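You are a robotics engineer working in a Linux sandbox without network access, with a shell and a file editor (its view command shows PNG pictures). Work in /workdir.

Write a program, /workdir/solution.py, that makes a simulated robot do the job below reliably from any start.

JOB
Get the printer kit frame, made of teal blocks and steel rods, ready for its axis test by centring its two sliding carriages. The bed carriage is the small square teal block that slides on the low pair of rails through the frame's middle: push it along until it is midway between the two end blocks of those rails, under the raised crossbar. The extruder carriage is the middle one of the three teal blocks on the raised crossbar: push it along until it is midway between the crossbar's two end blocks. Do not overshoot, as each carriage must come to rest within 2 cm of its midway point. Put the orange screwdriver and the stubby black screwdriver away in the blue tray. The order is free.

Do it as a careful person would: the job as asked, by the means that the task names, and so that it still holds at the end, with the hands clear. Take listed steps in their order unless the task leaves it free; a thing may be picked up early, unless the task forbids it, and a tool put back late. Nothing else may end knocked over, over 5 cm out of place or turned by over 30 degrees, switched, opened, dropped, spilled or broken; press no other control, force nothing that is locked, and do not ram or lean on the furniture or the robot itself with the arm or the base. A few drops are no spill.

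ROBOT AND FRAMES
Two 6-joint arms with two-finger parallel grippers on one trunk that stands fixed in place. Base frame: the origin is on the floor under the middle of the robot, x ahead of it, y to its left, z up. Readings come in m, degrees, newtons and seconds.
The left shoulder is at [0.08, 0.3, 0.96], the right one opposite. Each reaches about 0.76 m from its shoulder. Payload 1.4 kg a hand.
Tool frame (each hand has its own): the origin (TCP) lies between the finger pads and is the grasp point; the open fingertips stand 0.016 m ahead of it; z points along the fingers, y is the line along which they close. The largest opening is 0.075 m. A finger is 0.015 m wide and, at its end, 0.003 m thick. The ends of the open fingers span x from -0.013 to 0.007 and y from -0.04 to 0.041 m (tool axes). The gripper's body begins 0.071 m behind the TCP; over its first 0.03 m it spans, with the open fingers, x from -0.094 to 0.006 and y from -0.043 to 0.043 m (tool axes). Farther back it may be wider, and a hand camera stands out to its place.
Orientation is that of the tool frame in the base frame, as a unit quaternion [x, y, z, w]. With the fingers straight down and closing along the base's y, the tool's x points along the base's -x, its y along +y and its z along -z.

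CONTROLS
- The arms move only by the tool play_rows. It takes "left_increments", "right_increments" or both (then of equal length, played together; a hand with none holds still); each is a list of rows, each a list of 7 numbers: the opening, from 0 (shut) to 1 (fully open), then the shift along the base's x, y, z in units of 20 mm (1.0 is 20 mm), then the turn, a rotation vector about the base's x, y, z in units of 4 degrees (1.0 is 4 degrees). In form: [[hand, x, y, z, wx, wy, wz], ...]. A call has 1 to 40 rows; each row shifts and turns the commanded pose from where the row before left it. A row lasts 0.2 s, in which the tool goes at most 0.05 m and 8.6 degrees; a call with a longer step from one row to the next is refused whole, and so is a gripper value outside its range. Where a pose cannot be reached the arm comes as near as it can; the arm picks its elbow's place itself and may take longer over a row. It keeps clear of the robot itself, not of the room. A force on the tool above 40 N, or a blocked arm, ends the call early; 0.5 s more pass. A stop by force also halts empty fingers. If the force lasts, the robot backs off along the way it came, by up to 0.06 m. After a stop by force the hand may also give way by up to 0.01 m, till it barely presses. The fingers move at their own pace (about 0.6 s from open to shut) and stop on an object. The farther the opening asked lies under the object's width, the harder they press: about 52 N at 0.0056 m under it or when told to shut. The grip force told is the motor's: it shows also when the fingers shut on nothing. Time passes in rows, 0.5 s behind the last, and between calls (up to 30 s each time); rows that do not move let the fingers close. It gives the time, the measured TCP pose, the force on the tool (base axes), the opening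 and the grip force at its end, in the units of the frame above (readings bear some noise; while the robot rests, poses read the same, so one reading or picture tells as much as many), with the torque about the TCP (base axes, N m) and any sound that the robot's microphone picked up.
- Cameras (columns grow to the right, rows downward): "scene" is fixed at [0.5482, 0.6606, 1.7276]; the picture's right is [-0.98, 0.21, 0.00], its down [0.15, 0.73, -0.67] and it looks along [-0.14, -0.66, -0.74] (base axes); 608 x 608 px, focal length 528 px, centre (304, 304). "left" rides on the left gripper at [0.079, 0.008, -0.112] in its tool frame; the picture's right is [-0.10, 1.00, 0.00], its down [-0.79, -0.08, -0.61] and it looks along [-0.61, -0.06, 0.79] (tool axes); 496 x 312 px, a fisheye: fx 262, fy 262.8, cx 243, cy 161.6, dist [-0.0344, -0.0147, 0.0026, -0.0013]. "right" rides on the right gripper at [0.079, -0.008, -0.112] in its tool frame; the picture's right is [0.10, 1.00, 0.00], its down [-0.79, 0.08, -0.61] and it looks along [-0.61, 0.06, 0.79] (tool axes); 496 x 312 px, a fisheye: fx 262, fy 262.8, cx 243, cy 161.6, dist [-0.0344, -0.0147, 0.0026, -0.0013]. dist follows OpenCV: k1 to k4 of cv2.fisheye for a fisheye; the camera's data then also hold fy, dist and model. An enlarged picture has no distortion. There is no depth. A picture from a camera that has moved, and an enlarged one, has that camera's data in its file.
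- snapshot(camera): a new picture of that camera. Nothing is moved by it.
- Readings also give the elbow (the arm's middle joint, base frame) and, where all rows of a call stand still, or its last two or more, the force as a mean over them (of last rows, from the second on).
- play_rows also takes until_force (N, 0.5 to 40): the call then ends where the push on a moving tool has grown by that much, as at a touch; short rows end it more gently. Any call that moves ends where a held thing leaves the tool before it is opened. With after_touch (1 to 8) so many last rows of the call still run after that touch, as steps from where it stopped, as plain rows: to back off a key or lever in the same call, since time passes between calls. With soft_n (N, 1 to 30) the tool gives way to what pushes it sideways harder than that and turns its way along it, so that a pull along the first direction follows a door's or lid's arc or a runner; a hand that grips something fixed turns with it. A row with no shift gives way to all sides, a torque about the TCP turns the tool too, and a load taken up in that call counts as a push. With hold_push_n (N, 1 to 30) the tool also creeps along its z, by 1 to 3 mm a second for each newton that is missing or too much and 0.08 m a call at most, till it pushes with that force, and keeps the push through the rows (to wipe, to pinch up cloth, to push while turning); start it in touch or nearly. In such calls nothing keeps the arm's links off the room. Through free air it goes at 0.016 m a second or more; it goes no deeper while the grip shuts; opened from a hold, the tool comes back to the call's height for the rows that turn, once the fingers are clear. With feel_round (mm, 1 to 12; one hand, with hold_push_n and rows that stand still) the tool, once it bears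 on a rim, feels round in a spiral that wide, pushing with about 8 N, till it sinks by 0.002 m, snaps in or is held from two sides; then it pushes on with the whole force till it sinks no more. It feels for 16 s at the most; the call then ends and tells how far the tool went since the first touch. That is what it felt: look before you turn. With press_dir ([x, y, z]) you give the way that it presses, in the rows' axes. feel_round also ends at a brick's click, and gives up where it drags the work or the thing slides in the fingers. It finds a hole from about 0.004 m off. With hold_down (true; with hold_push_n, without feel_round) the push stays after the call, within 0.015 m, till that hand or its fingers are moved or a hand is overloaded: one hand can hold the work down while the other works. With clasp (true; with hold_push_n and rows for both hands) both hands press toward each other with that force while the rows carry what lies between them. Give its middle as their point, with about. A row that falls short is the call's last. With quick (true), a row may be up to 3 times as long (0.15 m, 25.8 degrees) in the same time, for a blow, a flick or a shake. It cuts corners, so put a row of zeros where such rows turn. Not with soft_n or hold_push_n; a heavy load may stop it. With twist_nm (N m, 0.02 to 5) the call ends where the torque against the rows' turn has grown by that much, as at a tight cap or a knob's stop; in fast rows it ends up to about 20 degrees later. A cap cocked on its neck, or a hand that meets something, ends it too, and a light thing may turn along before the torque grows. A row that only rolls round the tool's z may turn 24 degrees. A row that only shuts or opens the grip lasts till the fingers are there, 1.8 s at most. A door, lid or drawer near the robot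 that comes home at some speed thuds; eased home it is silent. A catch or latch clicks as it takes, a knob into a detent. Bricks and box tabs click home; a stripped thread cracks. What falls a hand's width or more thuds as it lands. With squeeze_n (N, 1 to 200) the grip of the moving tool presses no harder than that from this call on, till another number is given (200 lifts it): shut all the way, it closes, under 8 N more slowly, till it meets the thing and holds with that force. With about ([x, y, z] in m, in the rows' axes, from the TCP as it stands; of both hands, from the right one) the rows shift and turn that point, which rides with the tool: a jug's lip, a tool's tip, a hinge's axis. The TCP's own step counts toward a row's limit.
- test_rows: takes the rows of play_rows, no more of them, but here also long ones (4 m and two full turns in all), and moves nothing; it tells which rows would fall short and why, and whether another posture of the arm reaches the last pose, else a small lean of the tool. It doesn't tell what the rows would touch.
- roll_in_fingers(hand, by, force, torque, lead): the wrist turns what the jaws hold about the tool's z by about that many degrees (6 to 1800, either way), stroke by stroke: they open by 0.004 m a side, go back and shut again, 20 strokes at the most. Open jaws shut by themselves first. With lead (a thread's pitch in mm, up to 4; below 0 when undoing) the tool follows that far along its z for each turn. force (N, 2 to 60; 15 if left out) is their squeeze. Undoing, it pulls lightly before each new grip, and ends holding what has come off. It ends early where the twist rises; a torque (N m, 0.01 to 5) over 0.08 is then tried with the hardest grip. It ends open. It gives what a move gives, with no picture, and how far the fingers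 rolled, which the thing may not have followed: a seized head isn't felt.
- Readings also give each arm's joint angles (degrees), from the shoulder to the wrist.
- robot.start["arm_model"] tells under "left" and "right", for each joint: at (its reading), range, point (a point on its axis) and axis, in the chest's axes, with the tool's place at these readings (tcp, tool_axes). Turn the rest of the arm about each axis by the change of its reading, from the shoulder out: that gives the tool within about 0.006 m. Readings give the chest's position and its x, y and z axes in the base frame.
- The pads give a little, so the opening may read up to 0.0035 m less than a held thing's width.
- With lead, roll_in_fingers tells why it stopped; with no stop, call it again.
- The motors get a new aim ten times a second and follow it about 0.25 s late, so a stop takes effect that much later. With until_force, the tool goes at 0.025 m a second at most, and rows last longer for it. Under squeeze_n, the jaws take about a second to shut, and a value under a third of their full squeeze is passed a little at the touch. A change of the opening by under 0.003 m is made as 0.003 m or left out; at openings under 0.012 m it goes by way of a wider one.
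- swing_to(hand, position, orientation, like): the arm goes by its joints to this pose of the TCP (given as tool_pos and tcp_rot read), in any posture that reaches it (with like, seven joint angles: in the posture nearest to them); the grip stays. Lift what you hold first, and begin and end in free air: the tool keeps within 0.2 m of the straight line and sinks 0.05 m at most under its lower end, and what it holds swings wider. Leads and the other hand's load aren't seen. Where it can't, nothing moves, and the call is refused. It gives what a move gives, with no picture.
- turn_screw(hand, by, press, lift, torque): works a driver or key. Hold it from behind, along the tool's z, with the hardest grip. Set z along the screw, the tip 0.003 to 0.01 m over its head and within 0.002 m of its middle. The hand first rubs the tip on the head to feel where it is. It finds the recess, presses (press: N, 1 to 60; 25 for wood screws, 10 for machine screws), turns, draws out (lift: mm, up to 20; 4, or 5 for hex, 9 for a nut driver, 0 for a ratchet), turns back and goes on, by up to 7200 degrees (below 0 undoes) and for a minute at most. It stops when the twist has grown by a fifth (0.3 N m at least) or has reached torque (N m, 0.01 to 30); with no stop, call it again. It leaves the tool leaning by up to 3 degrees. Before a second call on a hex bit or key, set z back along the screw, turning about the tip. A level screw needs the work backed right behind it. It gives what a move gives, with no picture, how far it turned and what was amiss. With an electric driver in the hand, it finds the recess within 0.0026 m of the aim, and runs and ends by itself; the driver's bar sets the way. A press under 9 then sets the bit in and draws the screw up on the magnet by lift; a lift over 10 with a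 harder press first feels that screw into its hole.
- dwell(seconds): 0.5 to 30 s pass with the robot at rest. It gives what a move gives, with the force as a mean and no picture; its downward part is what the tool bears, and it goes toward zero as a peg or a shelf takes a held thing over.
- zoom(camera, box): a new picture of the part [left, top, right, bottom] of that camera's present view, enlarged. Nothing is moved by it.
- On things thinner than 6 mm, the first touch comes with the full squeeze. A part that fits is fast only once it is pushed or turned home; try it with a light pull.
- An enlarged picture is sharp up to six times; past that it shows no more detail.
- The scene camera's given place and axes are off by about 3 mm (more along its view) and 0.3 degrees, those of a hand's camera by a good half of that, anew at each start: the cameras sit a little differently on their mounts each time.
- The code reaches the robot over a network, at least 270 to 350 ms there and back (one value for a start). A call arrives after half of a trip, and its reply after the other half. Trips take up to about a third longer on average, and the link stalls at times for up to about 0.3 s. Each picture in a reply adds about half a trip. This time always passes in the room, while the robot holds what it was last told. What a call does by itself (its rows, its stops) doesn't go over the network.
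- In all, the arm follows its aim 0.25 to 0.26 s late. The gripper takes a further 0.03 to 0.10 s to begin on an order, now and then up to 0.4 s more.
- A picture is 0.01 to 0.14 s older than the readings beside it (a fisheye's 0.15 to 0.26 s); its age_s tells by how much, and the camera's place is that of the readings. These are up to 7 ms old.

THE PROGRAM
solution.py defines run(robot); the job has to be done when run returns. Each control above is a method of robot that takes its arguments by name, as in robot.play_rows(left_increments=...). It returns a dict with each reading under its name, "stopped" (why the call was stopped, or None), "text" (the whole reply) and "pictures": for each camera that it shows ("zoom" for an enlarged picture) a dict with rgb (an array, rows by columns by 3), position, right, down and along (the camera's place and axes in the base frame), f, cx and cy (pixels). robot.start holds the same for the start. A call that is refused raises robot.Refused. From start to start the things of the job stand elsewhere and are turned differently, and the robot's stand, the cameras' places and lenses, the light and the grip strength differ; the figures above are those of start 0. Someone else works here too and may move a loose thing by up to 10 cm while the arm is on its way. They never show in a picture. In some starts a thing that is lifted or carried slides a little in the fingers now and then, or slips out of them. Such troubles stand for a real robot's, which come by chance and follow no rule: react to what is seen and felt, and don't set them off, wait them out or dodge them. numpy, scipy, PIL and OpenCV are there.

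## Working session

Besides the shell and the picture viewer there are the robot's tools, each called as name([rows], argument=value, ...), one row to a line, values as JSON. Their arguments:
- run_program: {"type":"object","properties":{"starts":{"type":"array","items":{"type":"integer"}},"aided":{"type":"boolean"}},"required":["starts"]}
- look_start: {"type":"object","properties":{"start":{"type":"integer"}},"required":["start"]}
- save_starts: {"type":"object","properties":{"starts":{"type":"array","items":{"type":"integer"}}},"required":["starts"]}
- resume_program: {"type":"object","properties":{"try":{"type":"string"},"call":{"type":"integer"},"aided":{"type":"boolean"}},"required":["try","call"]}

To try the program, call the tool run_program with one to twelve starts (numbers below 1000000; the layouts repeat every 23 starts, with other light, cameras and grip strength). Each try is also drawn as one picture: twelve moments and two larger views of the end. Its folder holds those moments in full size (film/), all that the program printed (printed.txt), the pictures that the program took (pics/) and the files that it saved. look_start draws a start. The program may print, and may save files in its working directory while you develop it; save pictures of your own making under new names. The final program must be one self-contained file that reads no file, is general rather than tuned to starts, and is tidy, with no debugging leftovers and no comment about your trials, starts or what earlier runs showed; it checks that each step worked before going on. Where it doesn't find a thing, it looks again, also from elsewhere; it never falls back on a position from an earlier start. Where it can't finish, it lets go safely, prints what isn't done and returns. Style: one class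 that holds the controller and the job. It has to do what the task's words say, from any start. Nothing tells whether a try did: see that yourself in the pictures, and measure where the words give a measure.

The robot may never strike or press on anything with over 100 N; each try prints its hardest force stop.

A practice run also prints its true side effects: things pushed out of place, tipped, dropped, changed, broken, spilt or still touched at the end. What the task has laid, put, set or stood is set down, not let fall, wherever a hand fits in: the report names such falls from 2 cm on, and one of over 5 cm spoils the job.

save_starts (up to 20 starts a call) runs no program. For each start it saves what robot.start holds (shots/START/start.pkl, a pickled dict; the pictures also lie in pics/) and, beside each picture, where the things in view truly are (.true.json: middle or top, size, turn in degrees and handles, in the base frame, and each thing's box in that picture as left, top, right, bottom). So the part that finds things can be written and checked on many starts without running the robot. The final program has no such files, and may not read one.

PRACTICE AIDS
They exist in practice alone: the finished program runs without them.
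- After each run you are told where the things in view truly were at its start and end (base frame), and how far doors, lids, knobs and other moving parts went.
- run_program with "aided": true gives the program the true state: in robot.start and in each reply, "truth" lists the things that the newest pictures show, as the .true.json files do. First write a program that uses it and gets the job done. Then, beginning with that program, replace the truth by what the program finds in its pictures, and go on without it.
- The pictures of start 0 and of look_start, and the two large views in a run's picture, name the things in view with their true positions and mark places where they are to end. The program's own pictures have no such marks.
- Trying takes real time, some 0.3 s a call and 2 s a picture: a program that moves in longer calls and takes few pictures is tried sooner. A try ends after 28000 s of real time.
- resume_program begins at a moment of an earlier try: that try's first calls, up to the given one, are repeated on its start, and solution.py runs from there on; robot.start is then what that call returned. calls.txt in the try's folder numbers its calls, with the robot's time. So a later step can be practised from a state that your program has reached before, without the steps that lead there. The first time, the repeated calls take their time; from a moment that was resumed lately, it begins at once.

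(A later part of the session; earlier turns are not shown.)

View /tmp/c1013.png

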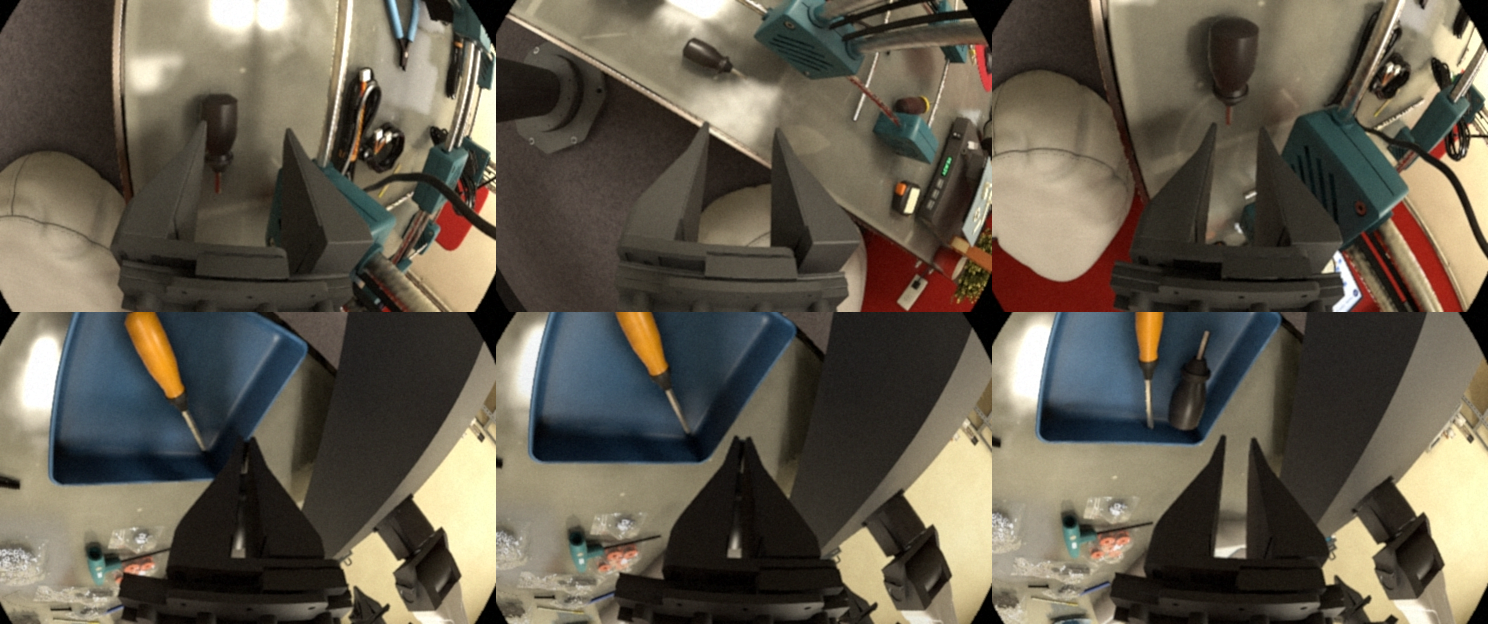

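View /tmp/restA.png

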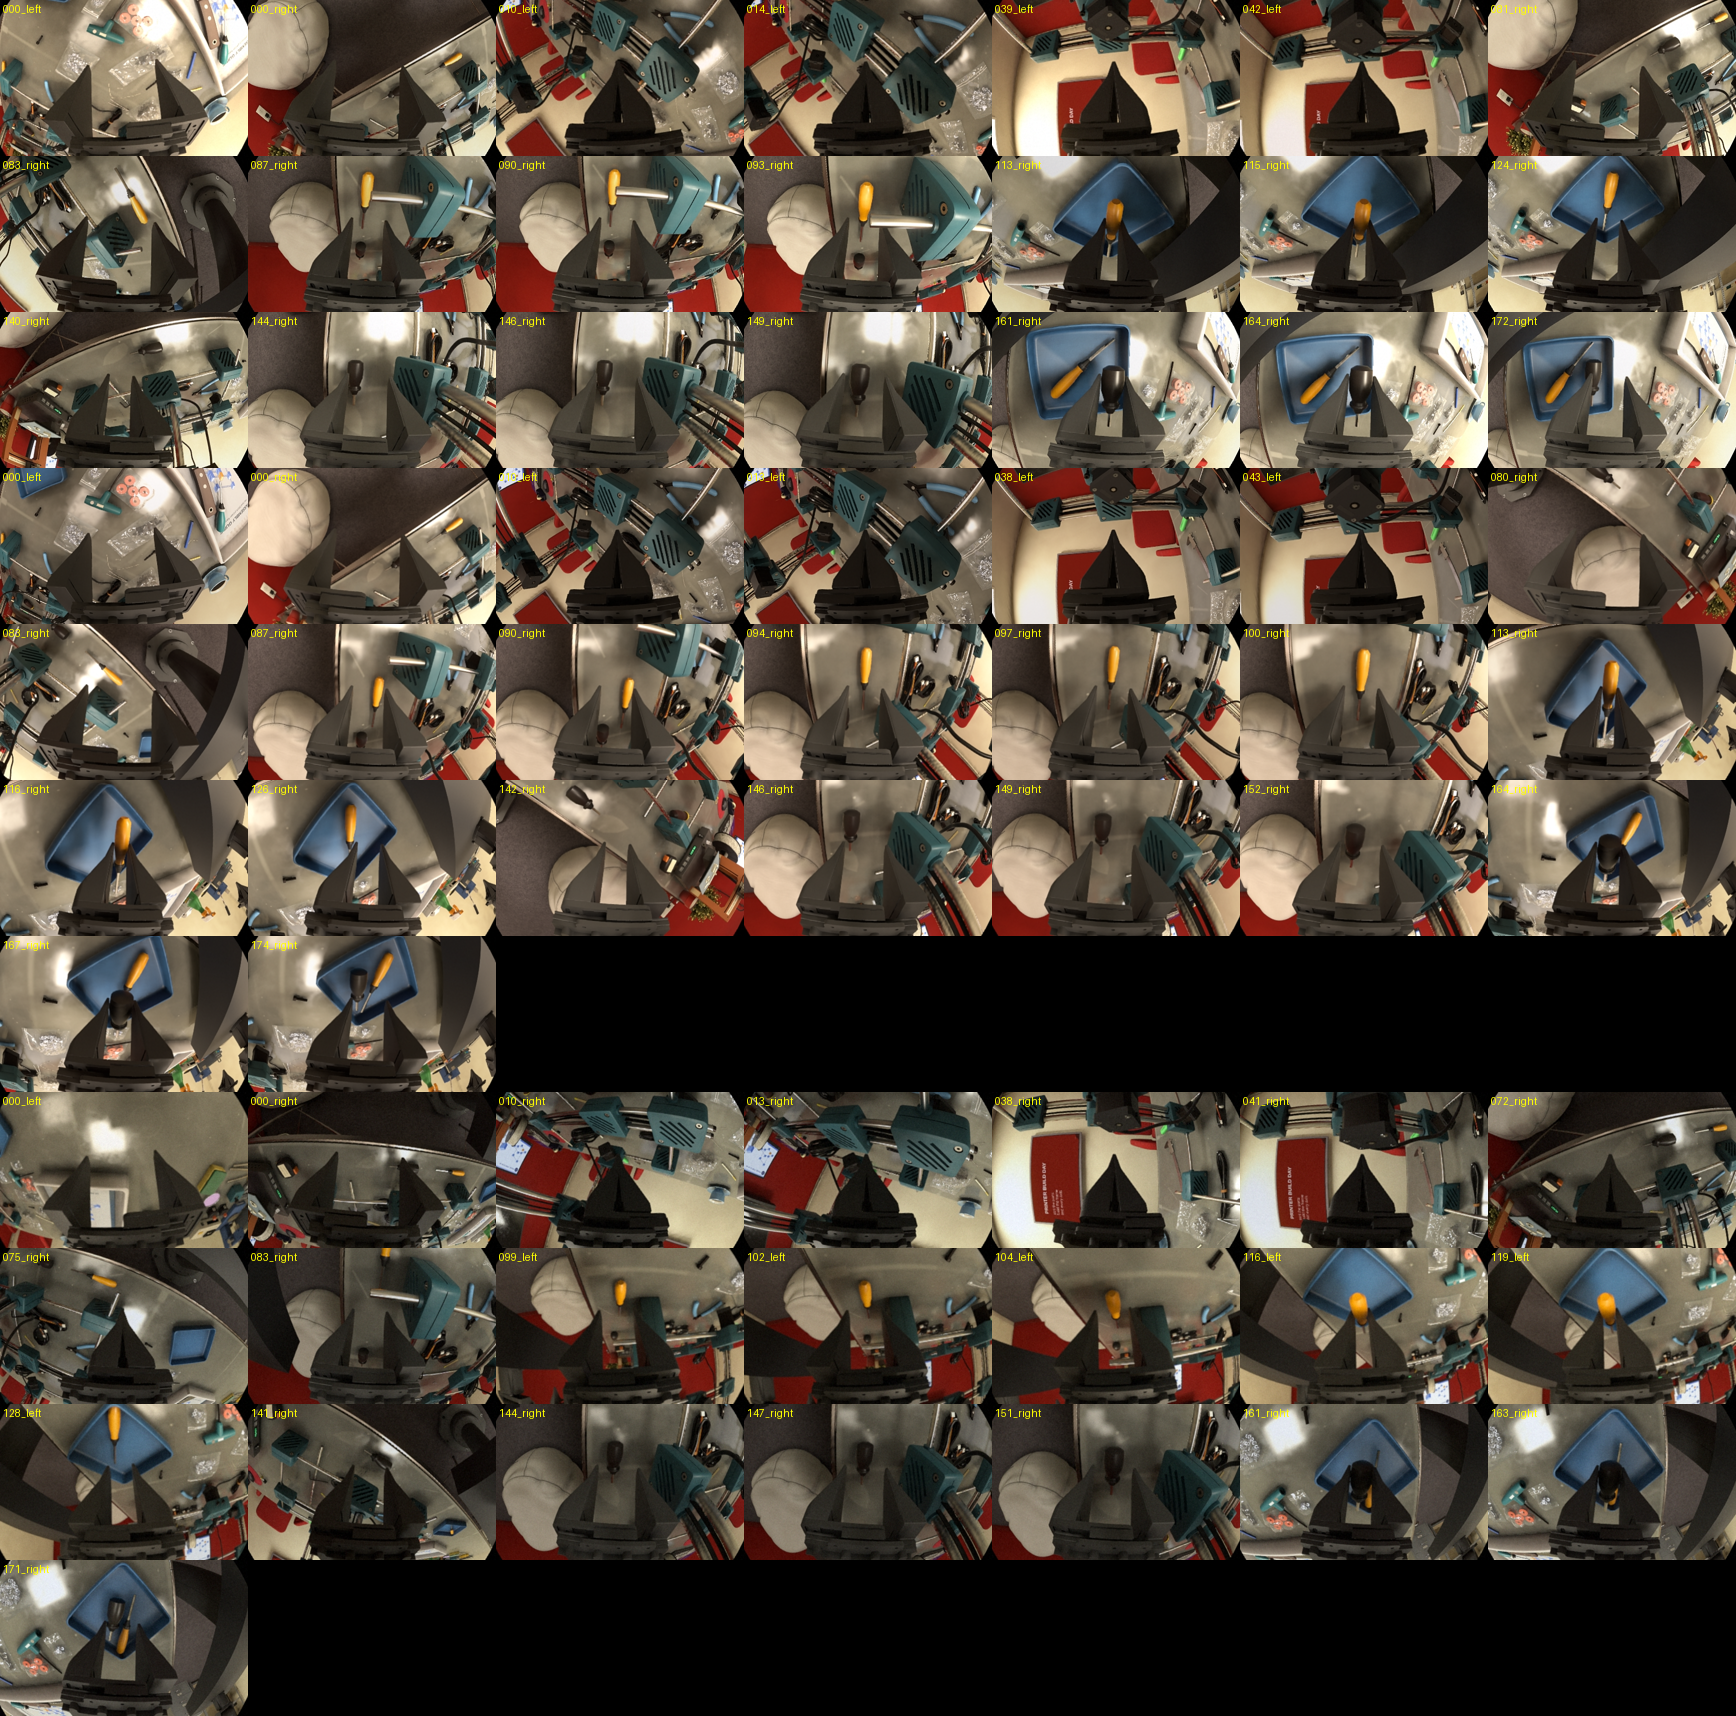

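View /tmp/restB.png

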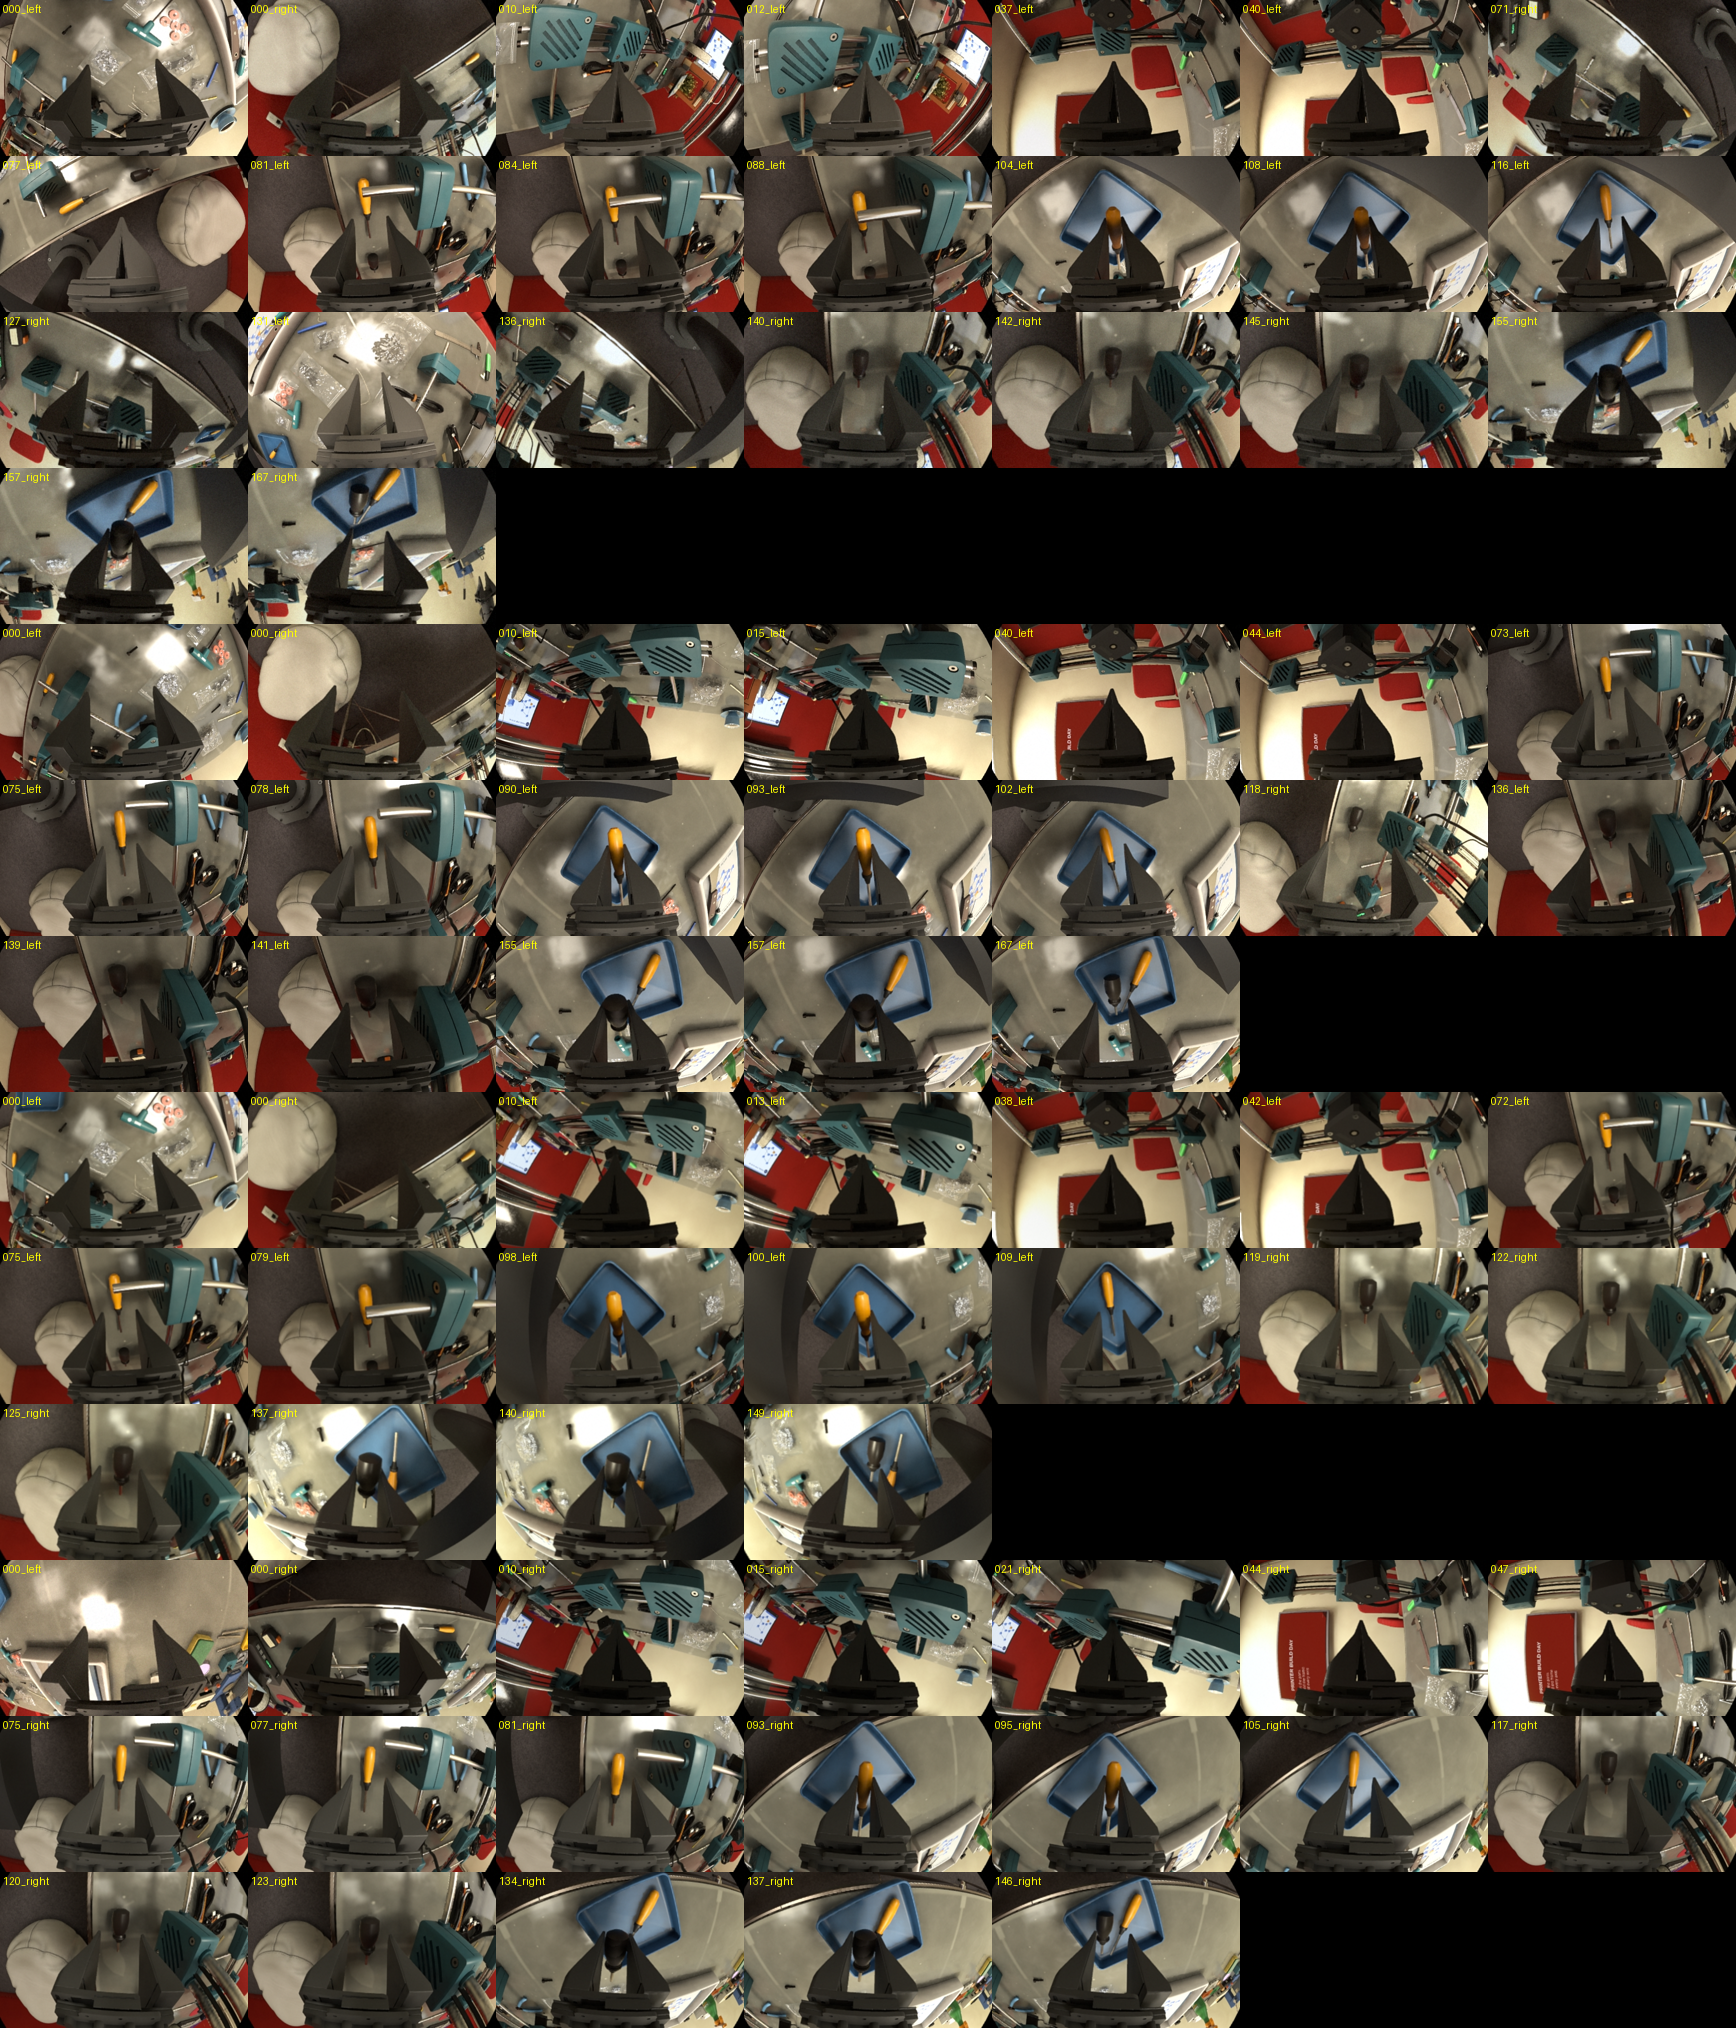

